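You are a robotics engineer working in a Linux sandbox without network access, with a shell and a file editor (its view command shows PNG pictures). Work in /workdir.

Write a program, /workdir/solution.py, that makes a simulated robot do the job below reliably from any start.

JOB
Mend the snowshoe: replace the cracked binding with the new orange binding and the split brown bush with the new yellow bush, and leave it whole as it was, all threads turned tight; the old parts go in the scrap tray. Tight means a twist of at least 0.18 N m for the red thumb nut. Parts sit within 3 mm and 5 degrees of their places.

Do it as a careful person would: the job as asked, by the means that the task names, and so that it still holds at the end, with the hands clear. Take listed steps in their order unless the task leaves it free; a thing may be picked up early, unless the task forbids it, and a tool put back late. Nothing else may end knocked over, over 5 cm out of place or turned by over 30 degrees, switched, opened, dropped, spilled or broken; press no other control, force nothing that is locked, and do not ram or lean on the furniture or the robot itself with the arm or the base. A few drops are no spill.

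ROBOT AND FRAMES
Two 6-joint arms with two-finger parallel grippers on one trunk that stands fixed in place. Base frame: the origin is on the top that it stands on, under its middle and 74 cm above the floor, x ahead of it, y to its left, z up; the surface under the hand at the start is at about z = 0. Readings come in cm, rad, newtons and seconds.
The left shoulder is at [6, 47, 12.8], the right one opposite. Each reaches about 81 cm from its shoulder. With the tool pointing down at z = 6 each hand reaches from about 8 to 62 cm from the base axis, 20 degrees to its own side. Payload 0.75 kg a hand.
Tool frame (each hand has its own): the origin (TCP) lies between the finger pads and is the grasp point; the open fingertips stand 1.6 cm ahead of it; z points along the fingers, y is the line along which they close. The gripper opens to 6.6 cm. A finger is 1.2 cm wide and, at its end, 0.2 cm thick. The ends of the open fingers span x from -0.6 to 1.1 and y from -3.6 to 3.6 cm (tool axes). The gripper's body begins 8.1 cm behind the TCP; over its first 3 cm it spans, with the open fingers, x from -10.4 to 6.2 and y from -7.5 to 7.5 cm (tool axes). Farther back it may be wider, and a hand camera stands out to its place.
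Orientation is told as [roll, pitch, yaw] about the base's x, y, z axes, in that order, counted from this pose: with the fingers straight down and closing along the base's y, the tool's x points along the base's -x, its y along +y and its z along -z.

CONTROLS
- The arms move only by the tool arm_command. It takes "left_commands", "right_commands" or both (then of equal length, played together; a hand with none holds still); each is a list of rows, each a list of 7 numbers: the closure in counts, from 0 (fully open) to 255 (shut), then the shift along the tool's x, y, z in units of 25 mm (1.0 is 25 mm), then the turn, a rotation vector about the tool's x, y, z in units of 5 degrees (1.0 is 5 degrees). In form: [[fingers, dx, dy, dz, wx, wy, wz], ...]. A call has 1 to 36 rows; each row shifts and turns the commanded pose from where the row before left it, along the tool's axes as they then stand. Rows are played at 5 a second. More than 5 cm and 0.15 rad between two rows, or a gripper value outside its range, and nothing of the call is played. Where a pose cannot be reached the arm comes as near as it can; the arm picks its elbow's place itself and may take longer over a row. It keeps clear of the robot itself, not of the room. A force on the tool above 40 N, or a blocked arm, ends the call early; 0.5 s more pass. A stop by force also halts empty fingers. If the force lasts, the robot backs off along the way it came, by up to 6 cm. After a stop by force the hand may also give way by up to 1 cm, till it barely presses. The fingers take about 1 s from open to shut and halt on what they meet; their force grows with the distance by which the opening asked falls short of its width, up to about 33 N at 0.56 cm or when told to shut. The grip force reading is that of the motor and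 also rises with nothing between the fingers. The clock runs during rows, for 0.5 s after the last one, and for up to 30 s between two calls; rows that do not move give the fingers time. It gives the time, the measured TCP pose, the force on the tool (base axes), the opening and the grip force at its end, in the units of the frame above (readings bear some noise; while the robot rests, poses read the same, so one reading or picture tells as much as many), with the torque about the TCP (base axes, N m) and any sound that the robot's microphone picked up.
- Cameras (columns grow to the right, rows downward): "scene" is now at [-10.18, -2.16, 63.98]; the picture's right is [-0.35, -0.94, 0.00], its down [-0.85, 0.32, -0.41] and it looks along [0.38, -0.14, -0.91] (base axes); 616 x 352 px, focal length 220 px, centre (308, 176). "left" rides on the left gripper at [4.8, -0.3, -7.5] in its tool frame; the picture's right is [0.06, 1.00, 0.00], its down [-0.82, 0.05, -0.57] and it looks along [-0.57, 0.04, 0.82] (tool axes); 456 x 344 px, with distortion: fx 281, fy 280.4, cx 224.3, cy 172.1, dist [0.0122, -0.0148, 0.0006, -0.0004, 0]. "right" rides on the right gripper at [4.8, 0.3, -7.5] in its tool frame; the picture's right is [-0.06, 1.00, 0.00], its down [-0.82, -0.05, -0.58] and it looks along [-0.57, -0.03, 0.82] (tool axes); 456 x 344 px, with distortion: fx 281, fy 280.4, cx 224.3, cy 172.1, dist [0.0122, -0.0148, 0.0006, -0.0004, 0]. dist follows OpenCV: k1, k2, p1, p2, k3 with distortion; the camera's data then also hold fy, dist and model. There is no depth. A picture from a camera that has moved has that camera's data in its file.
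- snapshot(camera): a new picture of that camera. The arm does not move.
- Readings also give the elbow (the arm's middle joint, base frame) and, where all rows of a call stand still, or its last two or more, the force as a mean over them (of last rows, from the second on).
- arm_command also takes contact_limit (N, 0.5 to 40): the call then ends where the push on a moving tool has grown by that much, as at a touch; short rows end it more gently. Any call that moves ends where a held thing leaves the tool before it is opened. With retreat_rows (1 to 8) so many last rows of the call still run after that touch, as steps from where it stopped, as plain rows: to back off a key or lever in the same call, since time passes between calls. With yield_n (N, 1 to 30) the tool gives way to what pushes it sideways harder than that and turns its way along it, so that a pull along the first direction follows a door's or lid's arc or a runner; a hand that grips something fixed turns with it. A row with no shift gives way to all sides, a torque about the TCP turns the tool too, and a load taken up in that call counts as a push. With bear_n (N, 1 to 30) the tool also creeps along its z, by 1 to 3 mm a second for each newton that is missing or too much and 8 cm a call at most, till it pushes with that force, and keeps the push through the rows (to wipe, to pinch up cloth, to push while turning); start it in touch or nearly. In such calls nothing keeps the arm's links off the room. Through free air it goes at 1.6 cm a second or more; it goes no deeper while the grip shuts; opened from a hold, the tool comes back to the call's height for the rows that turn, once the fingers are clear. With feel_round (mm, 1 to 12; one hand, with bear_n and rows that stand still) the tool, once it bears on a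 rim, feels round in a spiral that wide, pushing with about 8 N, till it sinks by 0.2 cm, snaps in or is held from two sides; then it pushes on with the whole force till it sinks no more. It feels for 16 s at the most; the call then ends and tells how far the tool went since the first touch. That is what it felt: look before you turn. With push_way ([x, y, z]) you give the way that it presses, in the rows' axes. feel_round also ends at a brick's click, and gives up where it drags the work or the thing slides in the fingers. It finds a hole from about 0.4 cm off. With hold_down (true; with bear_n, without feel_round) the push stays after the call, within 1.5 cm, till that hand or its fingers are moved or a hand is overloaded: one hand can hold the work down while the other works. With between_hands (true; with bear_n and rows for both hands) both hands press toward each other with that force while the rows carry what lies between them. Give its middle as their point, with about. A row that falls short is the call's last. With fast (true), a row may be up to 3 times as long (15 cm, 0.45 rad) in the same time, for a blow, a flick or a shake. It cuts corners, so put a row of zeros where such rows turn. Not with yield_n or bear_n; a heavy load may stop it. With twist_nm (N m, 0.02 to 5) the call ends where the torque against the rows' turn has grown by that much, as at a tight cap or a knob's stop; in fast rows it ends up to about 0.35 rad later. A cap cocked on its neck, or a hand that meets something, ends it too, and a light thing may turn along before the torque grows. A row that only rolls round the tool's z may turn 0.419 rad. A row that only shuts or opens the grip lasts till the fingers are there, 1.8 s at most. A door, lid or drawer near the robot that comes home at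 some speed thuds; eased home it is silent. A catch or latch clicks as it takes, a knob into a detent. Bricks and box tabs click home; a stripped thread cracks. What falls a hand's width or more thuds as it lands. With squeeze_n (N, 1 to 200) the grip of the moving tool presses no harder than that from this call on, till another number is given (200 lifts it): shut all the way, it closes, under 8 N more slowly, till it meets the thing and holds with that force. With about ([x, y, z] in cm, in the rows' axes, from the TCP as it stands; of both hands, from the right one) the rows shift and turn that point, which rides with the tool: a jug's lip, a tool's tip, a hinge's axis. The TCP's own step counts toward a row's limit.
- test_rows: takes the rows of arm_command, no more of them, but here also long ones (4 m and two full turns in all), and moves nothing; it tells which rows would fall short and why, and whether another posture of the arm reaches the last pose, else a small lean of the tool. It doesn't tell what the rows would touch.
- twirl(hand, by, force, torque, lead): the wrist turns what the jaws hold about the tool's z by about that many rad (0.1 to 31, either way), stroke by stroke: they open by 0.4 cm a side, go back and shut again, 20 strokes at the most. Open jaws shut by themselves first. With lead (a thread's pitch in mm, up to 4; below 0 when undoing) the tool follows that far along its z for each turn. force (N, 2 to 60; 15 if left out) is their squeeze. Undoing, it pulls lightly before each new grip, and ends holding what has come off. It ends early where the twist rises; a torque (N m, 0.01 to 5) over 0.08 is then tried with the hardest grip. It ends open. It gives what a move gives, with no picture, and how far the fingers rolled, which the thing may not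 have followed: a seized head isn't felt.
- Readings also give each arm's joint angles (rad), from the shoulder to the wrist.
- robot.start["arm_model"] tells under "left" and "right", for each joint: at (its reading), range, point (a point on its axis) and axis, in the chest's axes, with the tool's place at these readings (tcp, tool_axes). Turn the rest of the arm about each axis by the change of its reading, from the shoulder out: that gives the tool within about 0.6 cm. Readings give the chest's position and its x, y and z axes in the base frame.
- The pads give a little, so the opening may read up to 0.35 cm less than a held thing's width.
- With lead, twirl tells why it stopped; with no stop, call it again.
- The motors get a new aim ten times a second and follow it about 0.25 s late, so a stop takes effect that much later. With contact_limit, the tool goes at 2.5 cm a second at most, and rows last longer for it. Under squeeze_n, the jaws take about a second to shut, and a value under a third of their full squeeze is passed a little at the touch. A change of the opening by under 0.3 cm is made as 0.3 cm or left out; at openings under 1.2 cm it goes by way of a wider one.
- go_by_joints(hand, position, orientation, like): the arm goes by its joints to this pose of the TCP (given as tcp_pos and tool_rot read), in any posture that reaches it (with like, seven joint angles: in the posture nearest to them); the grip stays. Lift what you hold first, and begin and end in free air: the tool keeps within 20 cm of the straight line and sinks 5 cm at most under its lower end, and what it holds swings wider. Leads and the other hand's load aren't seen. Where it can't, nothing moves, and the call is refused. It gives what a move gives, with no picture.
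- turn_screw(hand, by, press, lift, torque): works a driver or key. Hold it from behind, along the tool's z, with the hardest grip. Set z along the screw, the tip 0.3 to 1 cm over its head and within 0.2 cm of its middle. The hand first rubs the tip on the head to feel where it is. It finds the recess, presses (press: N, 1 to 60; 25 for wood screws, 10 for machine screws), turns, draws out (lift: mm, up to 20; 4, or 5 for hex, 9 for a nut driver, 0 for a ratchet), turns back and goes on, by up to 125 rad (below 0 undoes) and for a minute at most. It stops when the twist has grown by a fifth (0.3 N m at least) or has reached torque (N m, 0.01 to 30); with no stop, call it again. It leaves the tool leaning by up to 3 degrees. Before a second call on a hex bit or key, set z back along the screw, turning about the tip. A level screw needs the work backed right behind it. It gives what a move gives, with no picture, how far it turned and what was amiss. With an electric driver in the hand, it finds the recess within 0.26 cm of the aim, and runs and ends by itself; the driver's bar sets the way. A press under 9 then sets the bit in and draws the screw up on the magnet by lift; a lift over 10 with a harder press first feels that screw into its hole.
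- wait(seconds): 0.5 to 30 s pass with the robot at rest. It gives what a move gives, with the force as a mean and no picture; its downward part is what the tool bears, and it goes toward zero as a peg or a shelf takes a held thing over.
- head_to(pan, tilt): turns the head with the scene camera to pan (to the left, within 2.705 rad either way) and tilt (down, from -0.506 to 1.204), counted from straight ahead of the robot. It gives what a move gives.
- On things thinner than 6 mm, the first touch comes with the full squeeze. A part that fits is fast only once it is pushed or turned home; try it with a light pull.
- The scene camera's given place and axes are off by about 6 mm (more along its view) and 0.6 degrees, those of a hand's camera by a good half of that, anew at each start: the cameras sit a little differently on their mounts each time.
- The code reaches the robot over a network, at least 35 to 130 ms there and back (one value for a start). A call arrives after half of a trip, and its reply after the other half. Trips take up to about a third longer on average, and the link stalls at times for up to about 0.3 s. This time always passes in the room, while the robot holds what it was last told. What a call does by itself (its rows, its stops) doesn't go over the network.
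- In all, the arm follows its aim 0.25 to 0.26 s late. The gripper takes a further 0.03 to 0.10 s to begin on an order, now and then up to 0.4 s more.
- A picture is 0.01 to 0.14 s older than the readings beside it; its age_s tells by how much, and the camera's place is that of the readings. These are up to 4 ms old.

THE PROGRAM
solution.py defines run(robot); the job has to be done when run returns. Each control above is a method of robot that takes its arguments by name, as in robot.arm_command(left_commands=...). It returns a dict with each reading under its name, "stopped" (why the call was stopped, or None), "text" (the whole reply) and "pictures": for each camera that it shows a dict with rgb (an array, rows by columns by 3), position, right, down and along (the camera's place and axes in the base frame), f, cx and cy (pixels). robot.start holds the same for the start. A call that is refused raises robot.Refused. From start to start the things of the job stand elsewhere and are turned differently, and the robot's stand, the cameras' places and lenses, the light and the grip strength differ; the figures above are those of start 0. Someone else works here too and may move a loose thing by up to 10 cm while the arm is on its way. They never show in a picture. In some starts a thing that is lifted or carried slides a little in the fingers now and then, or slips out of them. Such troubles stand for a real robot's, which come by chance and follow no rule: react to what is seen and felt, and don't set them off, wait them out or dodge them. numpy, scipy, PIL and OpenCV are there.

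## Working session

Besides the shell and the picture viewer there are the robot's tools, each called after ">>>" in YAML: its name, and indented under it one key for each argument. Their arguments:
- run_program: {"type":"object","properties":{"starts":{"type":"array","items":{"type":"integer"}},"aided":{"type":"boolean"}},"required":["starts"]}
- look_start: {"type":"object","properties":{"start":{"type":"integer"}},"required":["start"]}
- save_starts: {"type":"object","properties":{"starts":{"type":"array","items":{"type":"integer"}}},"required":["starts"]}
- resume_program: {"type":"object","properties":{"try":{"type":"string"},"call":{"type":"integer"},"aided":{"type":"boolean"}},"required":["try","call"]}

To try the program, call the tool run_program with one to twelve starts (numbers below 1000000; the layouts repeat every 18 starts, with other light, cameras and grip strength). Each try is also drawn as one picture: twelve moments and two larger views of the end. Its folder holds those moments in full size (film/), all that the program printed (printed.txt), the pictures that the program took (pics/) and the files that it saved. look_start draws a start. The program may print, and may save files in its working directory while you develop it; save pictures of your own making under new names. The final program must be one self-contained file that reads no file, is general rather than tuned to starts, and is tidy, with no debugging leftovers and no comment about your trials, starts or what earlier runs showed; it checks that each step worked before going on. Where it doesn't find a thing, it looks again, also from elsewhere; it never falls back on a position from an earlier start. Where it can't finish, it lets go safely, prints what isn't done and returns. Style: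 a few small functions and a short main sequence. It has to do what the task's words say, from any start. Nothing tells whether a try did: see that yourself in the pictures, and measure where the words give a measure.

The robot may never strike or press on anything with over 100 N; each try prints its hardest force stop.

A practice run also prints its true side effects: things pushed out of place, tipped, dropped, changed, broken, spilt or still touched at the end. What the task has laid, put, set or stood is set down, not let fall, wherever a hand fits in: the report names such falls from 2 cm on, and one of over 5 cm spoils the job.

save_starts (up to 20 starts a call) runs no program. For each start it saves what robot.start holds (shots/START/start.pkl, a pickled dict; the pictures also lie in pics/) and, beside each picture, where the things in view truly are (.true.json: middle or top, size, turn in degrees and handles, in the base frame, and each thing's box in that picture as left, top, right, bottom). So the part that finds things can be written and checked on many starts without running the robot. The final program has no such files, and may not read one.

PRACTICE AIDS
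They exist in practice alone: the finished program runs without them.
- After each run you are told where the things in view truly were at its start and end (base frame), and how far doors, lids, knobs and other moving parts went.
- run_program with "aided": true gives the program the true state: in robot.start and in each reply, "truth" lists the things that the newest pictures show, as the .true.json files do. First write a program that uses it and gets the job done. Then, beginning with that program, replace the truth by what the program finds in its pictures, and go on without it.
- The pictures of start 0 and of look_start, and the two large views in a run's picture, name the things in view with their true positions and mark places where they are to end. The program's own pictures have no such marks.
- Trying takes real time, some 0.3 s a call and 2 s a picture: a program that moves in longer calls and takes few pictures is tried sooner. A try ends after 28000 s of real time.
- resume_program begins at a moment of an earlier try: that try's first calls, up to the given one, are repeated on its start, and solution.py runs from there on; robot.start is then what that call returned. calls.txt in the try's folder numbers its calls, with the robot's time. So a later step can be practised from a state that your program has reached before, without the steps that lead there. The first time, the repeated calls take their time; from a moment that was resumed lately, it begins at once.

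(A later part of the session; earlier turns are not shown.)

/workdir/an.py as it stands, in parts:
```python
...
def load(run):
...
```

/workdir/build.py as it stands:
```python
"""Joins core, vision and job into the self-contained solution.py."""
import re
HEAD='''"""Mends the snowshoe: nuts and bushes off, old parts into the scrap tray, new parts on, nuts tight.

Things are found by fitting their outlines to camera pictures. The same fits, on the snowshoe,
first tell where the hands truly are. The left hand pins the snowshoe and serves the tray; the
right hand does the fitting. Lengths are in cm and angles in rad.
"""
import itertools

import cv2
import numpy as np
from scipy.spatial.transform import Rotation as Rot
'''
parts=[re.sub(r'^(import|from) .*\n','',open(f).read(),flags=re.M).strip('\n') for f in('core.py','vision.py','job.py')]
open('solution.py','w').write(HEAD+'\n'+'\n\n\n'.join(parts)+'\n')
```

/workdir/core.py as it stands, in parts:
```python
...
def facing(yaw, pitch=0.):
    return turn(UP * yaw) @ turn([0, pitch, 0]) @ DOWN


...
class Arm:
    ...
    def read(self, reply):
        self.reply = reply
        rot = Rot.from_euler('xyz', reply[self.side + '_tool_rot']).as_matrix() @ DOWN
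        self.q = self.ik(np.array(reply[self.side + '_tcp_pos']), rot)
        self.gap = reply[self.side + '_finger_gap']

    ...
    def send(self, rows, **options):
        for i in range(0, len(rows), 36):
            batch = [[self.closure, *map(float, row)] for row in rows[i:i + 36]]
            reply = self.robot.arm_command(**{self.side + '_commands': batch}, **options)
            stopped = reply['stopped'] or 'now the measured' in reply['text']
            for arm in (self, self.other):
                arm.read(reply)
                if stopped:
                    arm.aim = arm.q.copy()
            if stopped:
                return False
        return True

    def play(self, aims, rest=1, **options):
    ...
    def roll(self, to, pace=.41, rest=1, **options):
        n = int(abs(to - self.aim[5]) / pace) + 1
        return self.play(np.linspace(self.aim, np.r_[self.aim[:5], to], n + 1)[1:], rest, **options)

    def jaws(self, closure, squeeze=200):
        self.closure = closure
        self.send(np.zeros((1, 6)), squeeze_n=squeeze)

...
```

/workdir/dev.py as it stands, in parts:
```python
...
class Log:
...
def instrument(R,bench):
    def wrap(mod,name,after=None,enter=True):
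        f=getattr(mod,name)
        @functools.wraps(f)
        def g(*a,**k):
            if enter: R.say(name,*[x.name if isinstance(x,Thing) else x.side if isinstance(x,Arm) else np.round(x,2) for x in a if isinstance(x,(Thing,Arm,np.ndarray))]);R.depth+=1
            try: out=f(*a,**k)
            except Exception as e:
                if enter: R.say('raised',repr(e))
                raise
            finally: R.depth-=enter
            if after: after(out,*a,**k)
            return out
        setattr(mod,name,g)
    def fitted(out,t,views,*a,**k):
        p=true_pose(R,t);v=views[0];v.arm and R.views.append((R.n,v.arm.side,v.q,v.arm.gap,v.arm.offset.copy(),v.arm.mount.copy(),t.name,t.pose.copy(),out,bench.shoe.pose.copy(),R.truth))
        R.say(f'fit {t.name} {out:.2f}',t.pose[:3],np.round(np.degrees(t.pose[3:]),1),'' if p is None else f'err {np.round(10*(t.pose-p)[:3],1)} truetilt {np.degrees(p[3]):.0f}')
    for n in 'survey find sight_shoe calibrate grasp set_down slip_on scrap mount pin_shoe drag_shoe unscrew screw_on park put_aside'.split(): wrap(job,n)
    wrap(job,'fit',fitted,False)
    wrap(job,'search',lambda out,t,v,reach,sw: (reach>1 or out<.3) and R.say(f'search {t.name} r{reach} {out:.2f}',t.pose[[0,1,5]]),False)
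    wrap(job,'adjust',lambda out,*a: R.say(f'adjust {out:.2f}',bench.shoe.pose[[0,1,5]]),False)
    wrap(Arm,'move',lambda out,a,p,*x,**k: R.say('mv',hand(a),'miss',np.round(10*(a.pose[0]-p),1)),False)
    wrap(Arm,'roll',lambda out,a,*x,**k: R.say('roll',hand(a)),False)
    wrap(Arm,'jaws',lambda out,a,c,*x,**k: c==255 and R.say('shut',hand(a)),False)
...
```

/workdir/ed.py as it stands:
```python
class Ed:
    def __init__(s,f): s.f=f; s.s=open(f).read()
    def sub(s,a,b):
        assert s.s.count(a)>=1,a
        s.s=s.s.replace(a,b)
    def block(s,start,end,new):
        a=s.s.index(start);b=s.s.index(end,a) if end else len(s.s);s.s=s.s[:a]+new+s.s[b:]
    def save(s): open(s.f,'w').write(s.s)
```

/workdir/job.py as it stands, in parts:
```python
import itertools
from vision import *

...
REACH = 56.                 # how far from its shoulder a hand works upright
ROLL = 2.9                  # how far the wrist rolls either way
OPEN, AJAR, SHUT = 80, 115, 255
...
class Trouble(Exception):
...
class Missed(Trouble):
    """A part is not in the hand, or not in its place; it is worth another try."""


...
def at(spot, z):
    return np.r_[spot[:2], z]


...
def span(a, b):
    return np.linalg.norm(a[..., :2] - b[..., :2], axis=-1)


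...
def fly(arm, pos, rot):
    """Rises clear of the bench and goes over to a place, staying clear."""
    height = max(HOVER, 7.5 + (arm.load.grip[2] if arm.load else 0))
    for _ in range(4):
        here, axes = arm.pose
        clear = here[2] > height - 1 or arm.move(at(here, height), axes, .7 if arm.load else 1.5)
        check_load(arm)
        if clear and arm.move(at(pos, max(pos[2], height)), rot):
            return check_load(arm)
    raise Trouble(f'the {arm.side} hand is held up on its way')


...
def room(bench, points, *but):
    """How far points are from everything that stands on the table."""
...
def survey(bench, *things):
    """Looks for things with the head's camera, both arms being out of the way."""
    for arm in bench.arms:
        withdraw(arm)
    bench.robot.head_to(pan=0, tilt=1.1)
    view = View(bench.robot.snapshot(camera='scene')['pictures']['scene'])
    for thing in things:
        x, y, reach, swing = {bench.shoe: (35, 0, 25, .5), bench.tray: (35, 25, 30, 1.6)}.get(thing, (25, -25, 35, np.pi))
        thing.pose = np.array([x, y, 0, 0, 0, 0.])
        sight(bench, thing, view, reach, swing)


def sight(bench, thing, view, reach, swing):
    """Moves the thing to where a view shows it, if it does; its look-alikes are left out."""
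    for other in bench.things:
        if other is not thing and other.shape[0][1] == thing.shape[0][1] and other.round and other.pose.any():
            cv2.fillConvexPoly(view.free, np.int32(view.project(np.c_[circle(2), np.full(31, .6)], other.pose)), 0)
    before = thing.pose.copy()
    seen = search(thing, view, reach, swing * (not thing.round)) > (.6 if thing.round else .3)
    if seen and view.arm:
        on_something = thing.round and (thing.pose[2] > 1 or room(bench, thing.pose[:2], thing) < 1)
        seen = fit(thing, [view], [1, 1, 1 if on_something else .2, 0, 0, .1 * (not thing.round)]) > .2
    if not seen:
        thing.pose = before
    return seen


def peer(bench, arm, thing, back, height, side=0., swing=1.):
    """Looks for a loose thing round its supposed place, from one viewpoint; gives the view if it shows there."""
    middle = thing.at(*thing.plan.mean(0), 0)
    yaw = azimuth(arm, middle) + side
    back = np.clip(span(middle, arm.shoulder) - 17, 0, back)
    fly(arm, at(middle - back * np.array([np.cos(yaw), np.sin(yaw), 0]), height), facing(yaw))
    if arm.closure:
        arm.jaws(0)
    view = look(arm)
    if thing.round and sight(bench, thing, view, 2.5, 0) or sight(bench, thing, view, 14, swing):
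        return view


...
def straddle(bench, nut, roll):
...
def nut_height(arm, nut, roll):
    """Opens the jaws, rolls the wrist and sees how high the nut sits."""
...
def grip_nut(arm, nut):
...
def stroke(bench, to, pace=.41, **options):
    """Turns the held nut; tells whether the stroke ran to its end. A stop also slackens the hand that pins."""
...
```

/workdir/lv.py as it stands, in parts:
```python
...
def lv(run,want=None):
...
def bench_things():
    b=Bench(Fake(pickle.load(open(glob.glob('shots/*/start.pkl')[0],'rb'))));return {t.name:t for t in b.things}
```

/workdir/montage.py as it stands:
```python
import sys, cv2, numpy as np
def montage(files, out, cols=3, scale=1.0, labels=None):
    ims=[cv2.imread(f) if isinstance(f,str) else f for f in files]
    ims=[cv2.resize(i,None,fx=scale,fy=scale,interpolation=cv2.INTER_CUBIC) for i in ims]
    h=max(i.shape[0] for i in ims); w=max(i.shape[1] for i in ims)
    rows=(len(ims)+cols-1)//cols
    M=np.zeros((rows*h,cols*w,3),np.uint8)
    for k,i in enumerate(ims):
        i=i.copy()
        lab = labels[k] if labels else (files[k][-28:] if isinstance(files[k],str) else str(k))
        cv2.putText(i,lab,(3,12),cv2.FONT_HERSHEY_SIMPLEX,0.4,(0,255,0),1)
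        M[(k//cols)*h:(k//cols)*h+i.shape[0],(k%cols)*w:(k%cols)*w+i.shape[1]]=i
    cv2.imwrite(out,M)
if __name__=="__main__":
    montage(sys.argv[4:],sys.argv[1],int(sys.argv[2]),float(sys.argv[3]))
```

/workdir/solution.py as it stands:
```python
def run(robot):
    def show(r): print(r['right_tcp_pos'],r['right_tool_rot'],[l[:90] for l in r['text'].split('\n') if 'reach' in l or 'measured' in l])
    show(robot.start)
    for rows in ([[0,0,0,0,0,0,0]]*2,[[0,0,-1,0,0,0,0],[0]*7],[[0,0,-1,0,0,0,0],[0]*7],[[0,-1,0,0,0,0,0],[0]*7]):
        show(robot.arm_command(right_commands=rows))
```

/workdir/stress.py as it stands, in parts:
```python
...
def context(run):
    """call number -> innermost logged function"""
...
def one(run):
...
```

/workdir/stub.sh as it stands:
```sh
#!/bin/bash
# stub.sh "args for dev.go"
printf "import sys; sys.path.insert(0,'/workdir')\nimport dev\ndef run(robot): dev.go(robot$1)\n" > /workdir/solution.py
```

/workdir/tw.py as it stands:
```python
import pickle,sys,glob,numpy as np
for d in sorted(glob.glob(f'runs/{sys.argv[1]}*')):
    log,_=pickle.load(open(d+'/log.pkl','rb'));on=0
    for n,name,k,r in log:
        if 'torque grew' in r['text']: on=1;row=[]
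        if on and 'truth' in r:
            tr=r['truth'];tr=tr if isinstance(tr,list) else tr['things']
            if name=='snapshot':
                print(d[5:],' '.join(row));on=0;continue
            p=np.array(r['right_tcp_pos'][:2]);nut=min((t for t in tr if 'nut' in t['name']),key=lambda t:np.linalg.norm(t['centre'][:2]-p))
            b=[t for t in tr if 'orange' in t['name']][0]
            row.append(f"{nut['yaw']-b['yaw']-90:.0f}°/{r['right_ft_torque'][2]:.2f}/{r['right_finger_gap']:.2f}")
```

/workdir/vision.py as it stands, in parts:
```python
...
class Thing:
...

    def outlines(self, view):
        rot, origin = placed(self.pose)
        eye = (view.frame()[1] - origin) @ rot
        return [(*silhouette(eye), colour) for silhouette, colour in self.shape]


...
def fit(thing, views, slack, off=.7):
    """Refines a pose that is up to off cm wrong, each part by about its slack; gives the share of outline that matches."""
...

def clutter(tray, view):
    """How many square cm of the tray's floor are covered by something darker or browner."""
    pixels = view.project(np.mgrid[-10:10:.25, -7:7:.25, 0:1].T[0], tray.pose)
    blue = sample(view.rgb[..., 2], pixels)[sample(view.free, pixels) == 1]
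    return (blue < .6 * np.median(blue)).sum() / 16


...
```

```bash
cd /workdir && python3 - <<'E'
from ed import Ed
e=Ed('core.py')
e.sub("""            stopped = reply['stopped'] or 'now the measured' in reply['text']
            for arm in (self, self.other):
                arm.read(reply)
                if stopped:
                    arm.aim = arm.q.copy()
            if stopped:
                return False
""","""            stopped = reply['stopped'] or 'now the measured' in reply['text']
            self.read(reply)
            self.other.read(reply)
            if stopped:
                self.other.aim = self.other.q.copy()
            if stopped or self.side + ' hand out of reach' in reply['text']:
                self.aim = self.q.copy()
                return False
""")
e.save()
e=Ed('vision.py')
e.sub('''def clutter(tray''','''def fit_either_way(thing, view, slack):
    """Fits a long thing as it lies and end for end, and keeps the better."""
    tries = []
    for thing.pose in (thing.pose, thing.pose - [0, 0, 0, 0, 0, np.copysign(np.pi, thing.pose[5])]):
        tries.append((fit(thing, [view], slack), thing.pose))
    share, thing.pose = max(tries, key=lambda one: one[0])
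    return share


def clutter(tray''')
e.save()
e=Ed('job.py')
e.sub("import itertools\n","import contextlib\nimport itertools\n")
e.sub("""    if seen and view.arm:
        on_something = thing.round and (thing.pose[2] > 1 or room(bench, thing.pose[:2], thing) < 1)
        seen = fit(thing, [view], [1, 1, 1 if on_something else .2, 0, 0, .1 * (not thing.round)]) > .2
""","""    if seen and view.arm and thing.round:
        on_something = thing.pose[2] > 1 or room(bench, thing.pose[:2], thing) < 1
        seen = fit(thing, [view], [1, 1, 1 if on_something else .2, 0, 0, 0]) > .2
    elif seen and view.arm:
        seen = fit_either_way(thing, view, [1, 1, .2, 0, 0, .1]) > .2
""")
e.sub("raise Trouble(f'the {arm.side} hand is held up","raise Missed(f'the {arm.side} hand is held up")
e.sub('"""A part is not in the hand, or not in its place; it is worth another try."""','"""A step has not worked, but is worth another try."""')
e.sub("""    back = np.clip(span(middle, arm.shoulder) - 17, 0, back)
    fly(arm, at(middle - back * np.array([np.cos(yaw), np.sin(yaw), 0]), height), facing(yaw))
""","""    x, y = middle[:2] - min(span(middle, arm.shoulder) - BERTH, back) * np.array([np.cos(yaw), np.sin(yaw)])
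    with contextlib.suppress(Missed):
        fly(arm, [max(x, BERTH - abs(y)), y, height], facing(yaw))
""")
e.sub("ROLL = 2.9 ","BERTH = 17.                 # how far from its shoulder and from the head's post a hand stays when it looks\nROLL = 2.9 ")
e.sub("(25, -25, 35, np.pi)","(33, -28, 35, np.pi)")
e.save()
e=Ed('build.py');e.sub("import itertools\n","import contextlib\nimport itertools\n");e.save()
e=Ed('dev.py');e.sub("    wrap(job,'fit',fitted,False)\n","    wrap(job,'fit',fitted,False);wrap(job,'fit_either_way',lambda out,t,v,*a:fitted(out,t,[v]),False)\n");e.save()
E
cat > ft.py <<'E'
from lv import *
from stress import context
T=bench_things();out={}
for d in sorted(glob.glob('runs/03[24]*')):
    run=d[5:];C=context(run)
    for n,v,name,pose,share,shoe,truth in lv(run,lambda n,name:'binding' in name):
        if C[n]!='find': continue
        t=T[name];r=[]
        for f in(0,np.pi):
            t.pose=pose+[0,0,0,0,0,f];r.append(fit(t,[v],[1,1,.2,0,0,.1]))
        out.setdefault(name,[]).append(r)
        if r[1]>r[0]*.7: print(run,n,r)
for k,a in out.items(): a=np.sort(a,1);print(k,len(a),a.min(0),a.max(0))
E
python3 ft.py; python3 events.py 034 | cut -c1-200; python3 summ.py 034 | cut -c1-170
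```

```text
034_start215 39 [np.float64(0.5413223140495868), np.float64(0.38016528925619836)]
034_start218 39 [np.float64(0.30578512396694213), np.float64(0.3884297520661157)]
034_start218 281 [np.float64(0.3140495867768595), np.float64(0.40082644628099173)]
034_start218 292 [np.float64(0.32644628099173556), np.float64(0.4132231404958678)]
034_start218 307 [np.float64(0.3140495867768595), np.float64(0.43388429752066116)]
034_start218 322 [np.float64(0.2809917355371901), np.float64(0.4256198347107438)]
orange binding 34 [0.28 0.39] [0.41 0.65]
cracked binding 14 [0.23 0.47] [0.3 0.6]
034_start201 51 122.8 arm_command moved blue snowshoe [32.  10.1  2.5] [ 0.1 -8.6  0. ] yaw -90.0 -89.0 tilt 0 l[0.3 0.7 5.4]->[ 0.4 -7.9  5.5]
034_start201 249 502.3 slide cracked binding [-0.2 -1.6 -2.9] [-0.2 -1.6 -3.4] 1 1
034_start201 297 590.8 arm_command moved new yellow bush [44.9 -3.6  0.6] [0.9 9.6 0. ] yaw 21.0 15.0 tilt 0 r[-0.  -0.2 10.3]->[ 0.  -0.1  2.7]
034_start201 613 1134.1 arm_command moved blue snowshoe [31.9  0.8  2.5] [-0.4  8.5  0. ] yaw -91.0 -91.0 tilt 0 l[0.7 0.8 5.4]->[0.3 9.3 5.4]
034_start212 51 123.1 arm_command moved blue snowshoe [37.   5.1  2.5] [ 0.2 -5.9  0. ] yaw -90.0 -90.0 tilt 0 l[0.7 0.8 5.1]->[ 0.9 -5.2  5.1]
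034_start212 413 785.0 arm_command moved red thumb nut [ 22.3 -15.4   0.8] [-0.7  7.5  0. ] yaw 170.0 170.0 tilt 0 r[ 0.1  0.8 10.3]->[0.1 0.6 2.8]
034_start212 663 1211.9 arm_command moved blue snowshoe [37.4 -1.5  2.5] [-0.6  5.9  0. ] yaw -91.0 -91.0 tilt 0 l[0.5 0.8 4.9]->[-0.1  6.7  4.9]
034_start214 493 889.5 arm_command moved red thumb nut [ 15.6 -24.6   0.8] [-4.9 -8.4  0. ] yaw -177.0 174.0 tilt 0 r[-0.1  0.4 10.5]->[0.1 0.5 2.7]
034_start215 99 216.1 slide red thumb nut [-0.   0.4 -0.9] [ 0.3 -0.3 -0.8] 1 0
034_start215 214 432.6 arm_command moved split brown bush [15.8 -2.   0.6] [5.3 3.8 0. ] yaw -87.0 -91.0 tilt 0 l[-0.3 -0.2 10.9]->[-0.1 -0.2  3.5]
034_start216 102 221.6 slide red thumb nut [-0.7 -0.9 -1.1] [ 0.   1.2 -1.1] 1 1
034_start216 259 519.0 arm_command moved cracked binding [15.6  1.9  2.7] [-3.7 -7.9  0. ] yaw -91.0 -89.0 tilt 0 l[0.2 0.5 8.1]->[0.1 0.7 4.2]
034_start219 50 121.5 arm_command moved blue snowshoe [32.  10.1  2.5] [ 0.2 -8.3  0. ] yaw -90.0 -90.0 tilt 0 l[0.4 0.8 5.4]->[ 0.7 -7.5  5.4]
034_start219 625 1140.6 arm_command moved blue snowshoe [32.5  0.9  2.5] [-0.5  8.3  0. ] yaw -91.0 -91.0 tilt 0 l[0.6 0.8 5.6]->[0.1 9.1 5.5]
034_start220 296 565.6 slide new yellow bush [-0.2  0.6 -1.4] [ 0.2  0.3 -1.3] 0 0
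034_start221 226 447.8 arm_command moved split brown bush [14.6 -1.5  0.6] [-3.3  5.7  0. ] yaw -87.0 -80.0 tilt 0 l[ 1.   1.1 10.3]->[1.1 1.3 2.8]
034_start201 cal 0.21 13 | ins orangex1 newx1 soundx1 nutx1 nutx3
   twist at 0.36 +0.30 0.25/40 0.33/43 0.31/48 0.42/49 0.44/53
   twist at 0.13 +0.30 0.28/43 0.33/46 0.38/44 0.43/49 0.50/48
   ! 298 Missed('the new bush is not under the hand')
034_start206 cal 0.29 13 | ins 
   ! 36 right hand out of reach, approached as far as the arm can: row 12 (row 12: the arm woul
   ! 37 Refused('row 1 steps farther than a row can; nothing moved')
034_start212 cal 0.21 13 | ins orangex1 newx1 soundx1 nutx3 nutx1
   twist at 0.36 +0.16 0.32/36 0.42/45 0.44/47
   twist at 0.18 +0.72 0.25/31 0.29/38 0.20/35 0.16/35 0.10/30 0.25/35 0.28/38 0.35/42 0.35/47 0.44/47 0.47/50
   ! 414 Missed('the nut is not under the hand')
034_start213 cal 0.36 13 | ins orangex1 newx1 soundx1 nutx1 nutx1
   twist at 0.32 +0.59 0.23/29 0.20/28 0.11/24 0.12/19 0.04/27 0.32/32 0.38/39 0.32/41 0.45/49
   twist at 0.17 +0.23 0.30/33 0.31/44 0.37/41 0.48/50
034_start214 cal 0.25 13 | ins orangex1 newx1 soundx1 nutx1 nutx3
   twist at 0.77 +0.22 0.33/51 0.38/57 0.39/61 0.47/62
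   twist at 0.23 +0.16 0.36/44 0.50/48 0.56/51
   ! 267 stopped in row 11 (left hand): the held thing left the tool; the commanded pose is now 
   ! 267 Missed('the cracked binding slipped out')
   ! 494 Missed('the nut is not under the hand')
034_start215 cal 0.23 13 | ins orangex1 newx1 soundx3 nutx1 nutx1
   twist at 0.17 +-3.08 0.15/24 0.19/30 0.20/31 0.11/26 0.16/19 0.19/26 0.27/35 0.18/35 0.19/29 0.16/29 0.16/28 0.11/30 0.14/26 0.20/27 0.43/48 -0.07/8
   twist at -2.76 +0.17 0.38/47 0.45/47 0.39/46
   twist at 0.02 +0.23 0.24/32 0.34/31 0.41/41 0.42/46
   ! 215 Missed('the split bush is not under the hand')
034_start216 cal 0.30 13 | ins orangex1 newx1 soundx1 nutx1 nutx1
   twist at 0.42 +0.51 0.05/18 0.14/26 0.20/27 0.27/32 0.32/40 0.40/40 0.38/42 0.41/44
   twist at 0.33 +0.22 0.31/52 0.34/58 0.35/55 0.51/63
   ! 260 Missed('the cracked binding is not under the hand')
034_start217 cal 0.27 13 | ins orangex1 newx1 soundx1 nutx1 nutx1
   twist at 0.83 +0.15 0.36/52 0.43/60 0.45/62
   twist at 0.22 +0.51 0.24/31 0.23/28 0.27/33 0.36/40 0.29/40 0.42/47 0.41/41 0.50/48
034_start218 cal 0.22 13 | ins 
   ! 285 Missed('the orange binding is not under the hand')
   ! 300 Missed('the jaws did not shut on the orange binding')
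034_start219 cal 0.18 13 | ins orangex3 newx1 soundx1 nutx1 nutx1
   twist at 0.44 +0.23 0.36/47 0.34/52 0.43/54 0.47/57
   twist at 0.21 +-3.13 0.23/40 0.27/44 0.35/48 0.04/25 0.06/27 0.11/34 0.28/40 0.33/44 0.36/51 0.38/52 0.33/49 0.39/47 0.37/52 0.28/43 0.20/36 -0.03/18
   twist at -2.9 +-0.02 0.32/45 0.20/31 -0.11/21 -0.03/20
   twist at -2.91 +0.15 0.37/51 0.46/54 0.47/59
034_start220 cal 0.29 13 | ins orangex1 newx1 soundx1 nutx1 nutx1
   twist at 0.48 +0.31 0.29/37 0.28/42 0.32/45 0.38/42 0.51/45
   twist at 0.37 +0.51 0.19/36 0.12/33 0.09/24 0.25/38 0.34/43 0.30/42 0.40/50 0.45/54
034_start221 cal 0.24 13 | ins orangex1 newx1 soundx1 nutx1 nutx1
   twist at 0.36 +0.65 0.22/40 0.24/41 0.17/31 0.19/37 0.05/33 0.23/36 0.29/44 0.36/44 0.42/51 0.47/48
   twist at 0.37 +0.37 0.16/37 0.22/39 0.33/40 0.35/45 0.43/45 0.47/55
   ! 227 Missed('the split bush is not under the hand')
```

```bash
cd /workdir && python3 - <<'E'
from ed import Ed
e=Ed('vision.py')
e.sub('''    def outlines(self, view):''','''    def middle(self):
        return self.at(*self.plan.mean(0), 0)

    def outlines(self, view):''')
e.save()
e=Ed('job.py')
e.sub("thing.at(*thing.plan.mean(0), 0)","thing.middle()")
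e.sub("""            before = thing.pose.copy()
            view = peer(bench, arm, thing, *viewpoint)
            if view and span(thing.pose, before) < 2:""","""            before = thing.middle()
            view = peer(bench, arm, thing, *viewpoint)
            if view and span(thing.middle(), before) < 2:""")
e.save()
e=Ed('tw.py');e.sub("            p=np.array(r['right_tcp_pos'][:2]);","            if not any('nut' in t['name'] for t in tr) or not any('orange' in t['name'] for t in tr): continue\n            p=np.array(r['right_tcp_pos'][:2]);")
e.sub("""{nut['yaw']-b['yaw']-90:.0f}°/{r['right_ft_torque'][2]:.2f}/{r['right_finger_gap']:.2f}")""","""{(nut['yaw']-b['yaw']-90)%360:.0f}°/{r['right_ft_torque'][2]:.2f}/{r['right_finger_gap']:.2f}"+(f"/F{r['right_finger_force']}" if not row else ''))""");e.save()
E
python3 tw.py 034_start215; python3 tw.py 034_start219; python3 tw.py 034_start214;  python3 tw.py 034_start217; grep -n "torque grew" -B3 -A6 runs/034_start219/log.txt | sed -n 12,22p | cut -c1-170
```

```text
034_start215 177°/-0.11/2.47/F31.6 177°/-0.07/2.47 175°/0.15/2.47 171°/0.19/2.47 171°/0.20/2.47 171°/0.11/2.42 171°/0.16/2.35 171°/0.19/2.30 169°/0.27/2.30 165°/0.18/2.30 160°/0.19/2.30 157°/0.16/2.30 152°/0.16/2.30 149°/0.11/2.30 144°/0.14/2.30 141°/0.20/2.30 140°/0.43/2.33 140°/0.10/3.62 140°/-0.07/3.62
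034_start215 140°/-0.23/2.30/F31.7 140°/-0.25/2.30 140°/0.38/2.30 141°/0.45/2.33 140°/0.39/2.35 140°/0.14/3.65
034_start215 166°/-0.21/2.47/F32.0 166°/-0.14/2.47 163°/0.24/2.47 159°/0.34/2.47 156°/0.41/2.47 153°/0.42/2.47 153°/0.03/3.58
034_start219 150°/-0.32/2.31/F33.3 151°/-0.24/2.31 149°/0.36/2.31 146°/0.34/2.31 143°/0.43/2.31 139°/0.47/2.31 139°/0.10/3.60
034_start219 175°/-0.22/2.48/F33.5 175°/-0.15/2.48 174°/0.23/2.48 170°/0.27/2.48 166°/0.35/2.48 166°/0.04/2.45 166°/0.06/2.38 166°/0.11/2.35 166°/0.28/2.31 165°/0.33/2.31 165°/0.36/2.31 162°/0.38/2.31 160°/0.33/2.31 157°/0.39/2.31 156°/0.37/2.31 156°/0.28/2.28 156°/0.20/2.24 156°/0.04/3.64 156°/-0.03/3.64
034_start219 156°/-0.28/2.31/F32.9 157°/-0.21/2.31 156°/0.32/2.31 156°/0.20/2.28 156°/-0.11/2.18 156°/0.04/3.67 156°/-0.03/3.67
034_start219 152°/-0.31/2.31/F32.5 152°/-0.19/2.31 152°/0.37/2.31 152°/0.46/2.31 152°/0.47/2.35 152°/0.01/3.64
034_start214 163°/-0.31/2.30/F33.6 164°/-0.26/2.30 163°/0.33/2.30 160°/0.38/2.30 157°/0.39/2.32 154°/0.47/2.32 154°/0.06/3.61
034_start214 98°/-0.14/2.34/F32.6 98°/-0.15/2.32 96°/0.36/2.32 93°/0.50/2.32 89°/0.56/2.32 89°/0.06/3.63
034_start217 162°/-0.29/2.31/F32.7 163°/-0.36/2.30 163°/0.36/2.30 160°/0.43/2.31 157°/0.45/2.31 157°/0.10/3.60
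034_start217 179°/-0.20/2.31/F32.7 179°/-0.06/2.31 178°/0.24/2.31 175°/0.23/2.31 173°/0.27/2.30 170°/0.36/2.30 167°/0.29/2.30 165°/0.42/2.30 162°/0.41/2.31 159°/0.50/2.31 159°/0.05/3.60
567- 559 1031.0    mv r [38.77 -3.12  5.3 ] tilt[-0.1 -0.3] q5=-2.89 e=[ -2 -46  -8   0   1  -5] Fz=-8.6 Tz=0.01 gap=3.64 miss [ 0.  -0.1 -1.2]
568- 561 1033.2    shut r [38.87 -3.02  5.25] tilt[ 0.1 -0. ] q5=-2.89 e=[  0 -21  -3   1   8  -7] Fz=0.1 Tz=0.03 gap=2.48
569- 562 1034.2    mv r [38.87 -3.02  5.26] tilt[0.2 0. ] q5=-2.89 e=[ 0  5  5  1 -4 -8] Fz=11.2 Tz=0.01 gap=2.48 miss [-0.  -0.   1.1]
570: 563 1040.5    !! stopped in row 17 (right hand): the torque grew by the amount asked; the commanded pose is now the measured one
571- 563 1040.5    roll r [38.83 -3.12  5.21] tilt[ 0.1 -0.2] q5=0.21 e=[0 0 0 0 0 0] Fz=0.2 Tz=-0.22 gap=2.48
572- 564 1041.7    mv l [32.9  18.84  2.95] tilt[ 1.  -1.4] q5=-2.38 e=[  2  16   7  -5 -14   5] Fz=15.8 Tz=-0.12 gap=4.56 miss [ 0.2 -0.2  6.1]
573- 565 1043.1    roll r [38.83 -3.13  5.21] tilt[ 0.1 -0.2] q5=0.24 e=[ 0  1 -1 -1  0 40] Fz=-0.8 Tz=0.23 gap=2.48
574- 566 1044.5    roll r [38.82 -3.13  5.21] tilt[ 0.1 -0.2] q5=0.31 e=[ 0  0  0  0 -1 44] Fz=0.8 Tz=0.27 gap=2.48
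575- 567 1045.9    roll r [38.81 -3.12  5.21] tilt[ 0.1 -0.2] q5=0.38 e=[ 0  0  1  0 -1 48] Fz=0.6 Tz=0.35 gap=2.48
576- 568 1047.4    roll r [38.78 -3.12  5.21] tilt[ 0.  -0.2] q5=0.47 e=[ 0  0  0 -2 -1 25] Fz=0.7 Tz=0.04 gap=2.45
--
```

```bash
cd /workdir && cat > tq.py <<'E'
import pickle,sys,glob,re,numpy as np
PTS=[]
for d in [d for p in sys.argv[1].split(',') for d in sorted(glob.glob(f'runs/{p}*'))]:
    log,_=pickle.load(open(d+'/log.pkl','rb'));last=None;first=None;out=[];on=0;lastp=None
    for n,name,k,r in log:
        if 'truth' not in r or 'right_tcp_pos' not in r: 
            if name=='snapshot': on=0
            continue
        tr=r['truth'];tr=tr if isinstance(tr,list) else tr['things']
        p=np.array(r['right_tcp_pos'][:2]);nuts=[t for t in tr if 'nut' in t['name'] and np.linalg.norm(t['centre'][:2]-p)<4];b=[t for t in tr if 'orange' in t['name']]
        if not nuts or not b: continue
        a=nuts[0]['yaw']-b[0]['yaw']
        if 'twist_nm' in k and (lastp is None or np.linalg.norm(p-lastp)>5): first=last;lastp=p;out.append([])
        last=a
        if first is None: continue
        rel=(first-a+90)%360-90
        if 'torque grew' in r['text']: on=1;out[-1].append((rel,None,None))
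        elif on and 'right_commands' in k and abs(k['right_commands'][0][6])>.3 and r['right_finger_gap']<2.6: out[-1].append((rel,r['right_ft_torque'][2],r['right_finger_gap']))
    print(d[5:],' | '.join(f"stop {o[0][0]:.0f} end {o[-1][0]:.0f}" for o in out if o))
    for o in out: PTS+=[(b[0],b[1]) for a,b in zip(o,o[1:]) if b[1] is not None and b[0]-a[0]>=2]
P=np.array(PTS)
for lo in range(-10,80,5):
    s=P[(P[:,0]>=lo)&(P[:,0]<lo+5),1]
    if len(s): print(lo,len(s),np.round(np.percentile(s,[0,25,50,75,100]),2))
E
python3 tq.py 021,022,023,031,032,034 | column -c 200
```

```text
bash: column: command not found
Exception ignored on flushing sys.stdout:
BrokenPipeError: [Errno 32] Broken pipe
```

```bash
cd /workdir && python3 tq.py 023,031,032,034 | sed 's/stop //g; s/ end /→/g' | paste - - - 
```

```text
023_start11 21→29 | 20→24	023_start12 18→28 | 19→46	023_start13 4→20 | 9→22
023_start14 -2→17 | 28→34	023_start15 3→22 | 3→26	023_start16 11→20 | -5→9
023_start19 11→22 | 8→21	023_start28 10→19 | 13→29	023_start7 -10→14 | 5→22
023_start8 16→24 | -6→9	031_start111 	031_start112 4→18 | 18→24
031_start113 32→39 | 14→23	031_start114 3→24	031_start115 14→23 | 6→10
031_start121 6→21 | 3→17	031_start124 16→23 | 26→33	031_start127 15→32 | 10→19
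031_start132 18→26 | 3→21	031_start142 8→23 | 13→20	031_start149 -4→9 | 14→22
031_start156 	032_start111 -3→10 | 8→18	032_start121 14→20 | 18→23
032_start140 10→24 | 15→19	032_start156 21→27 | 23→28	034_start201 8→21 | 4→19
034_start206 	034_start212 13→22 | 0→21	034_start213 8→19 | 9→22
034_start214 15→24 | 15→24	034_start215 1→38 | -8→5	034_start216 3→20 | 10→20
034_start217 19→24 | -1→19	034_start218 	034_start219 10→21 | 2→25
034_start220 10→24 | 3→18	034_start221 3→19 | 3→19	-10 1 [0.19 0.19 0.19 0.19 0.19]
-5 8 [0.24 0.29 0.3  0.31 0.34]	0 12 [0.15 0.26 0.31 0.34 0.41]	5 42 [0.16 0.23 0.29 0.33 0.51]
10 46 [0.18 0.3  0.34 0.38 0.54]	15 71 [0.16 0.34 0.38 0.43 0.52]	20 56 [0.08 0.41 0.44 0.5  0.57]
25 14 [0.11 0.22 0.42 0.52 0.68]	30 8 [0.14 0.21 0.38 0.42 0.51]	35 4 [0.2  0.23 0.36 0.49 0.53]
40 2 [0.27 0.27 0.27 0.27 0.27]	45 1 [0.49 0.49 0.49 0.49 0.49]	
```

```bash
cd /workdir && cat > tq2.py <<'E'
import pickle,sys,numpy as np
log,_=pickle.load(open(f'runs/{sys.argv[1]}/log.pkl','rb'))
s=[n for n,name,k,r in log if 'torque grew' in r['text']][int(sys.argv[2])]
for n,name,k,r in log:
    if s-3<=n<=s+int(sys.argv[3]) and 'right_tcp_pos' in r and 'truth' in r:
        tr=r['truth'];tr=tr if isinstance(tr,list) else tr['things'];p=np.array(r['right_tcp_pos'])
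        nut=min((t for t in tr if 'nut' in t['name']),key=lambda t:np.linalg.norm(t['centre']-p));b=[t for t in tr if 'orange' in t['name']][0]
        print(n,p,np.round(r['right_tool_rot'],2),'nut',nut['centre'],nut['yaw'],'b',b['yaw'],'F',r['right_contact_force'],'T',r['right_ft_torque'],r['right_finger_gap'])
E
python3 tq2.py 034_start215 0 19
```

```text
461 [ 27.1  -19.68   5.37] [-0.03  0.02 -2.5 ] nut [27.3, -19.9, 4.5] -6.0 b -88.0 F [-1.5, -3.5, -4.7] T [0.3, -0.35, 0.12] 3.6
462 [ 27.08 -19.67   5.37] [-0.02  0.02 -2.51] nut [27.3, -19.9, 4.5] -6.0 b -88.0 F [2.1, 1.0, 0.4] T [0.1, 0.16, 0.01] 2.47
463 [ 27.09 -19.67   5.33] [-0.02  0.02 -2.51] nut [27.3, -19.9, 4.5] -6.0 b -88.0 F [-1.5, -3.6, 6.1] T [0.06, 0.06, 0.0] 2.47
464 [ 27.07 -19.69   5.28] [ 0.02 -0.03  0.72] nut [27.3, -20.0, 4.4] 179.0 b -88.0 F [-0.5, 2.1, 0.1] T [-0.2, -0.35, -0.11] 2.47
465 [ 27.08 -19.7    5.28] [ 0.02 -0.03  0.72] nut [27.3, -20.0, 4.4] 179.0 b -88.0 F [-0.6, 1.1, 0.4] T [-0.03, -0.28, -0.07] 2.47
466 [ 27.08 -19.7    5.28] [ 0.02 -0.02  0.67] nut [27.3, -20.0, 4.4] 177.0 b -88.0 F [-0.1, -0.7, 0.3] T [0.48, -0.04, 0.15] 2.47
467 [ 27.08 -19.7    5.28] [ 0.02 -0.02  0.61] nut [27.3, -20.0, 4.4] 173.0 b -88.0 F [4.7, 4.5, 4.2] T [-0.46, 0.18, 0.19] 2.47
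468 [ 27.12 -19.68   5.28] [ 0.03 -0.02  0.54] nut [27.3, -20.0, 4.4] 173.0 b -88.0 F [3.7, 4.5, 2.5] T [-0.39, 0.27, 0.2] 2.47
469 [ 27.15 -19.67   5.29] [ 0.03 -0.02  0.47] nut [27.3, -20.0, 4.4] 173.0 b -88.0 F [4.6, 4.4, 3.1] T [-0.22, 0.37, 0.11] 2.42
470 [ 27.1  -19.72   5.31] [ 0.03 -0.02  0.39] nut [27.3, -20.0, 4.4] 173.0 b -88.0 F [1.3, 1.1, 1.6] T [-0.18, 0.18, 0.16] 2.35
471 [ 27.11 -19.72   5.31] [ 0.03 -0.02  0.32] nut [27.3, -20.0, 4.4] 173.0 b -88.0 F [2.5, 0.1, 1.8] T [-0.23, 0.21, 0.19] 2.3
472 [ 27.13 -19.72   5.31] [ 0.03 -0.02  0.26] nut [27.3, -20.0, 4.4] 171.0 b -88.0 F [5.1, 4.8, 3.5] T [-0.44, 0.27, 0.27] 2.3
473 [ 27.14 -19.73   5.31] [ 0.03 -0.01  0.19] nut [27.3, -20.0, 4.4] 167.0 b -88.0 F [-0.1, 1.0, 0.2] T [0.17, -0.42, 0.18] 2.3
474 [ 27.13 -19.73   5.31] [ 0.03 -0.01  0.12] nut [27.3, -20.0, 4.4] 162.0 b -88.0 F [3.6, 4.2, 0.7] T [-0.05, 0.01, 0.19] 2.3
475 [ 27.14 -19.73   5.31] [ 0.03 -0.01  0.05] nut [27.3, -20.0, 4.4] 159.0 b -88.0 F [1.0, 0.4, -0.2] T [0.27, -0.15, 0.16] 2.3
476 [ 27.14 -19.74   5.31] [ 0.03 -0.   -0.02] nut [27.3, -20.0, 4.4] 154.0 b -88.0 F [1.3, 0.0, 0.8] T [0.29, -0.15, 0.16] 2.3
477 [ 27.14 -19.74   5.31] [ 0.03 -0.   -0.09] nut [27.3, -20.0, 4.4] 151.0 b -88.0 F [2.1, 0.6, 0.6] T [-0.02, 0.09, 0.11] 2.3
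478 [ 27.14 -19.75   5.3 ] [ 0.03 -0.   -0.16] nut [27.3, -20.0, 4.4] 146.0 b -88.0 F [2.4, 1.0, 1.6] T [-0.13, 0.14, 0.14] 2.3
479 [ 27.15 -19.76   5.31] [ 0.03  0.   -0.23] nut [27.3, -20.0, 4.4] 143.0 b -88.0 F [1.5, 0.7, 0.5] T [0.02, -0.03, 0.2] 2.3
480 [ 27.18 -19.78   5.32] [ 0.03  0.   -0.28] nut [27.3, -20.0, 4.4] 142.0 b -88.0 F [2.3, -0.8, 0.8] T [0.36, -0.26, 0.43] 2.33
481 [ 27.17 -19.77   5.32] [ 0.03  0.   -0.31] nut [27.3, -20.0, 4.4] 142.0 b -88.0 F [2.1, 0.6, 0.4] T [-0.15, 0.05, 0.1] 3.62
482 [ 27.09 -19.72   5.3 ] [-0.02  0.02 -2.48] nut [27.3, -20.0, 4.4] 142.0 b -88.0 F [-2.9, -2.8, -0.4] T [-0.04, 0.07, -0.07] 3.62
```

```bash
cd /workdir && cat > probe.py <<'E'
import dev,job,numpy as np
from job import *
def extra(b,R):
    arm=b.right
    def yaw():
        n=min((t for t in R.truth if 'nut' in t['name']),key=lambda t:span(np.array(t['centre']),arm.pose[0]));o=[t for t in R.truth if 'orange' in t['name']][0]
        return (n['yaw']-o['yaw'])%360
    for nut in b.nuts:
        straddle(b,nut,0);row=[]
        for X in(.10,.14,.18,.22,.26,.30):
            nut_height(arm,nut,arm.aim[5]);y0=yaw();grip_nut(arm,nut);g=arm.gap;q0=arm.q[5]
            if g>2.36:
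                arm.jaws(AJAR);arm.roll(arm.aim[5]+.15);grip_nut(arm,nut);g=arm.gap;q0=arm.q[5]
            y1=yaw();w=stroke(b,arm.aim[5]+.34,.01,twist_nm=X)
            row.append(f'{X}: {y0:.0f}>{y1:.0f}>{yaw():.0f} hand{np.degrees(arm.q[5]-q0):.1f} {"nostop" if w else "stop"} g{g}/{arm.gap}')
        print(' | '.join(row));arm.jaws(OPEN);b.mounted.add(nut)
E
printf "import sys; sys.path.insert(0,'/workdir')\nimport dev,probe\ndef run(robot): dev.go(robot,first=7,last=7,source='034_start215',extra=probe.extra)\n" > solution.py
```

```text
(no output)
```

>>> resume_program:
  try: "034_start215"
  call: 593
  aided: true

```text
start 215: the program ran to its end; ended at 1239 s after 113 calls; force stops 0; side effects: snowshoe is still touched; picture: runs/036_start215/film.png
truly, at the start (base frame, cm): orange binding middle [44.9, -52.5, 2.7], turned -83.0 degrees; new yellow bush middle [10.8, -19.3, 0.6], turned -137.0 degrees; red thumb nut middle [37.8, -19.5, 4.4], turned -90.0 degrees; red thumb nut middle [26.2, -19.5, 4.4], turned -90.0 degrees; cracked binding middle [32.0, -16.0, 4.7], turned -90.0 degrees; scrap tray top [35.6, 24.4, 0.4], turned -81.0 degrees; scrap tray middle [35.6, 24.4, 1.8], turned -81.0 degrees; blue snowshoe middle [32.0, -14.9, 2.5], turned -90.0 degrees
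truly, at the end (base frame, cm): orange binding middle [33.2, -16.7, 4.7], turned -89.0 degrees; yellow bush middle [39.0, -20.0, 3.1], turned -89.0 degrees; red thumb nut middle [39.0, -20.1, 4.4], turned 151.0 degrees; red thumb nut middle [27.4, -20.4, 4.4], turned 141.0 degrees; cracked binding middle [35.6, 24.6, 3.1], turned -171.0 degrees; split brown bush middle [41.9, 19.4, 1.0], turned -175.0 degrees; scrap tray top [35.6, 24.4, 0.4], turned -81.0 degrees; blue snowshoe middle [33.1, -15.7, 2.5], turned -88.0 degrees; snowshoe leaflet middle [59.5, -11.3, 13.3], turned -77.0 degrees; scrap tray middle [35.6, 24.4, 1.8], turned -81.0 degrees
0.1: 230>230>230 hand0.0 stop g2.47/2.47 | 0.14: 230>230>230 hand5.8 stop g2.38/2.3 | 0.18: 230>230>230 hand2.4 stop g2.3/2.3 | 0.22: 230>229>230 hand0.3 stop g2.3/2.3 | 0.26: 230>230>230 hand1.0 stop g2.3/2.3 | 0.3: 230>230>229 hand2.4 stop g2.3/2.33
0.1: 243>243>243 hand0.0 stop g2.3/2.3 | 0.14: 243>243>243 hand0.1 stop g2.3/2.3 | 0.18: 243>243>243 hand-0.0 stop g2.3/2.3 | 0.22: 243>243>243 hand0.5 stop g2.3/2.3 | 0.26: 243>243>243 hand0.2 stop g2.3/2.3 | 0.3: 243>243>240 hand3.5 stop g2.3/2.3
done 706 1238.9
```

```bash
cd /workdir; ls runs/033_start206/pics | grep png | awk -F_ '$1>330 && $1<450' | tr '\n' ' '; python3 - <<'E'
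from montage import *
import glob,os
fs=[f for f in sorted(glob.glob('runs/033_start206/pics/*.png')) if 360<int(os.path.basename(f)[:3])<440][:20]
montage([cv2.rotate(cv2.imread(f),cv2.ROTATE_180) for f in fs],'tmp.png',5,.7,[f[-13:] for f in fs])
E
```

```text
332_right.png 334_right.png 338_right.png 346_right.png 350_right.png 356_right.png 359_right.png 361_right.png 364_right.png 368_right.png 375_right.png 379_right.png 386_right.png 389_right.png 391_right.png 393_right.png 397_right.png 404_right.png 409_right.png 411_right.png 416_right.png 418_right.png 422_right.png 424_right.png 428_right.png 430_right.png 436_right.png 439_right.png 
```

View /workdir/tmp.png

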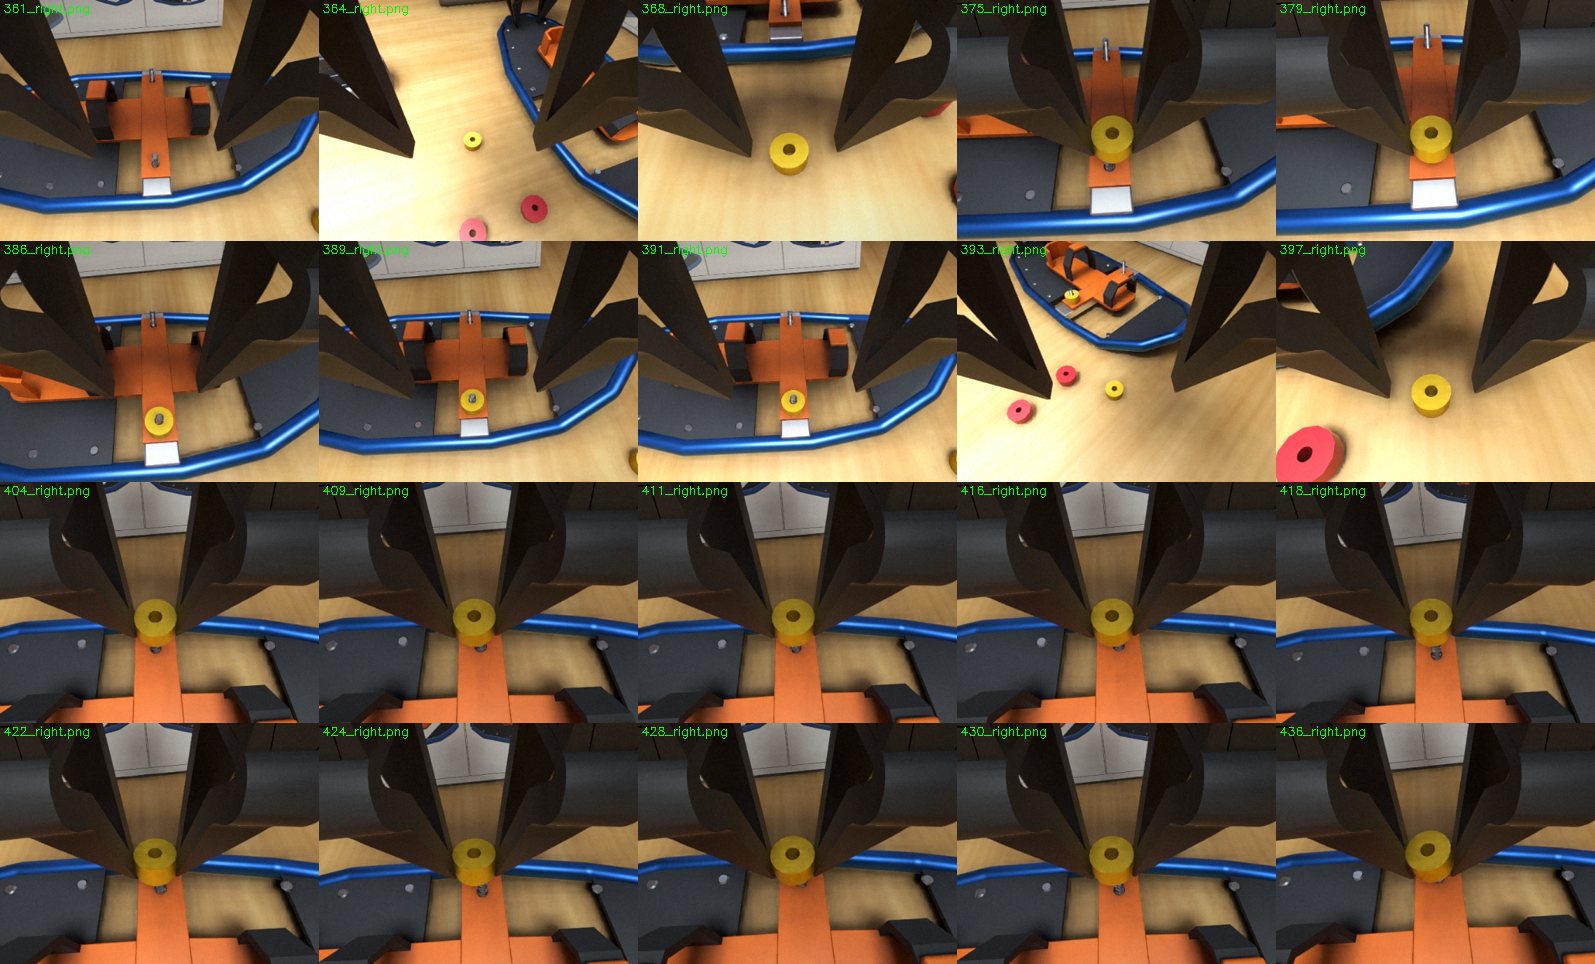

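```bash
cd /workdir && ./stub.sh "" && python3 -c "import dev"
```

```text
(no output)
```

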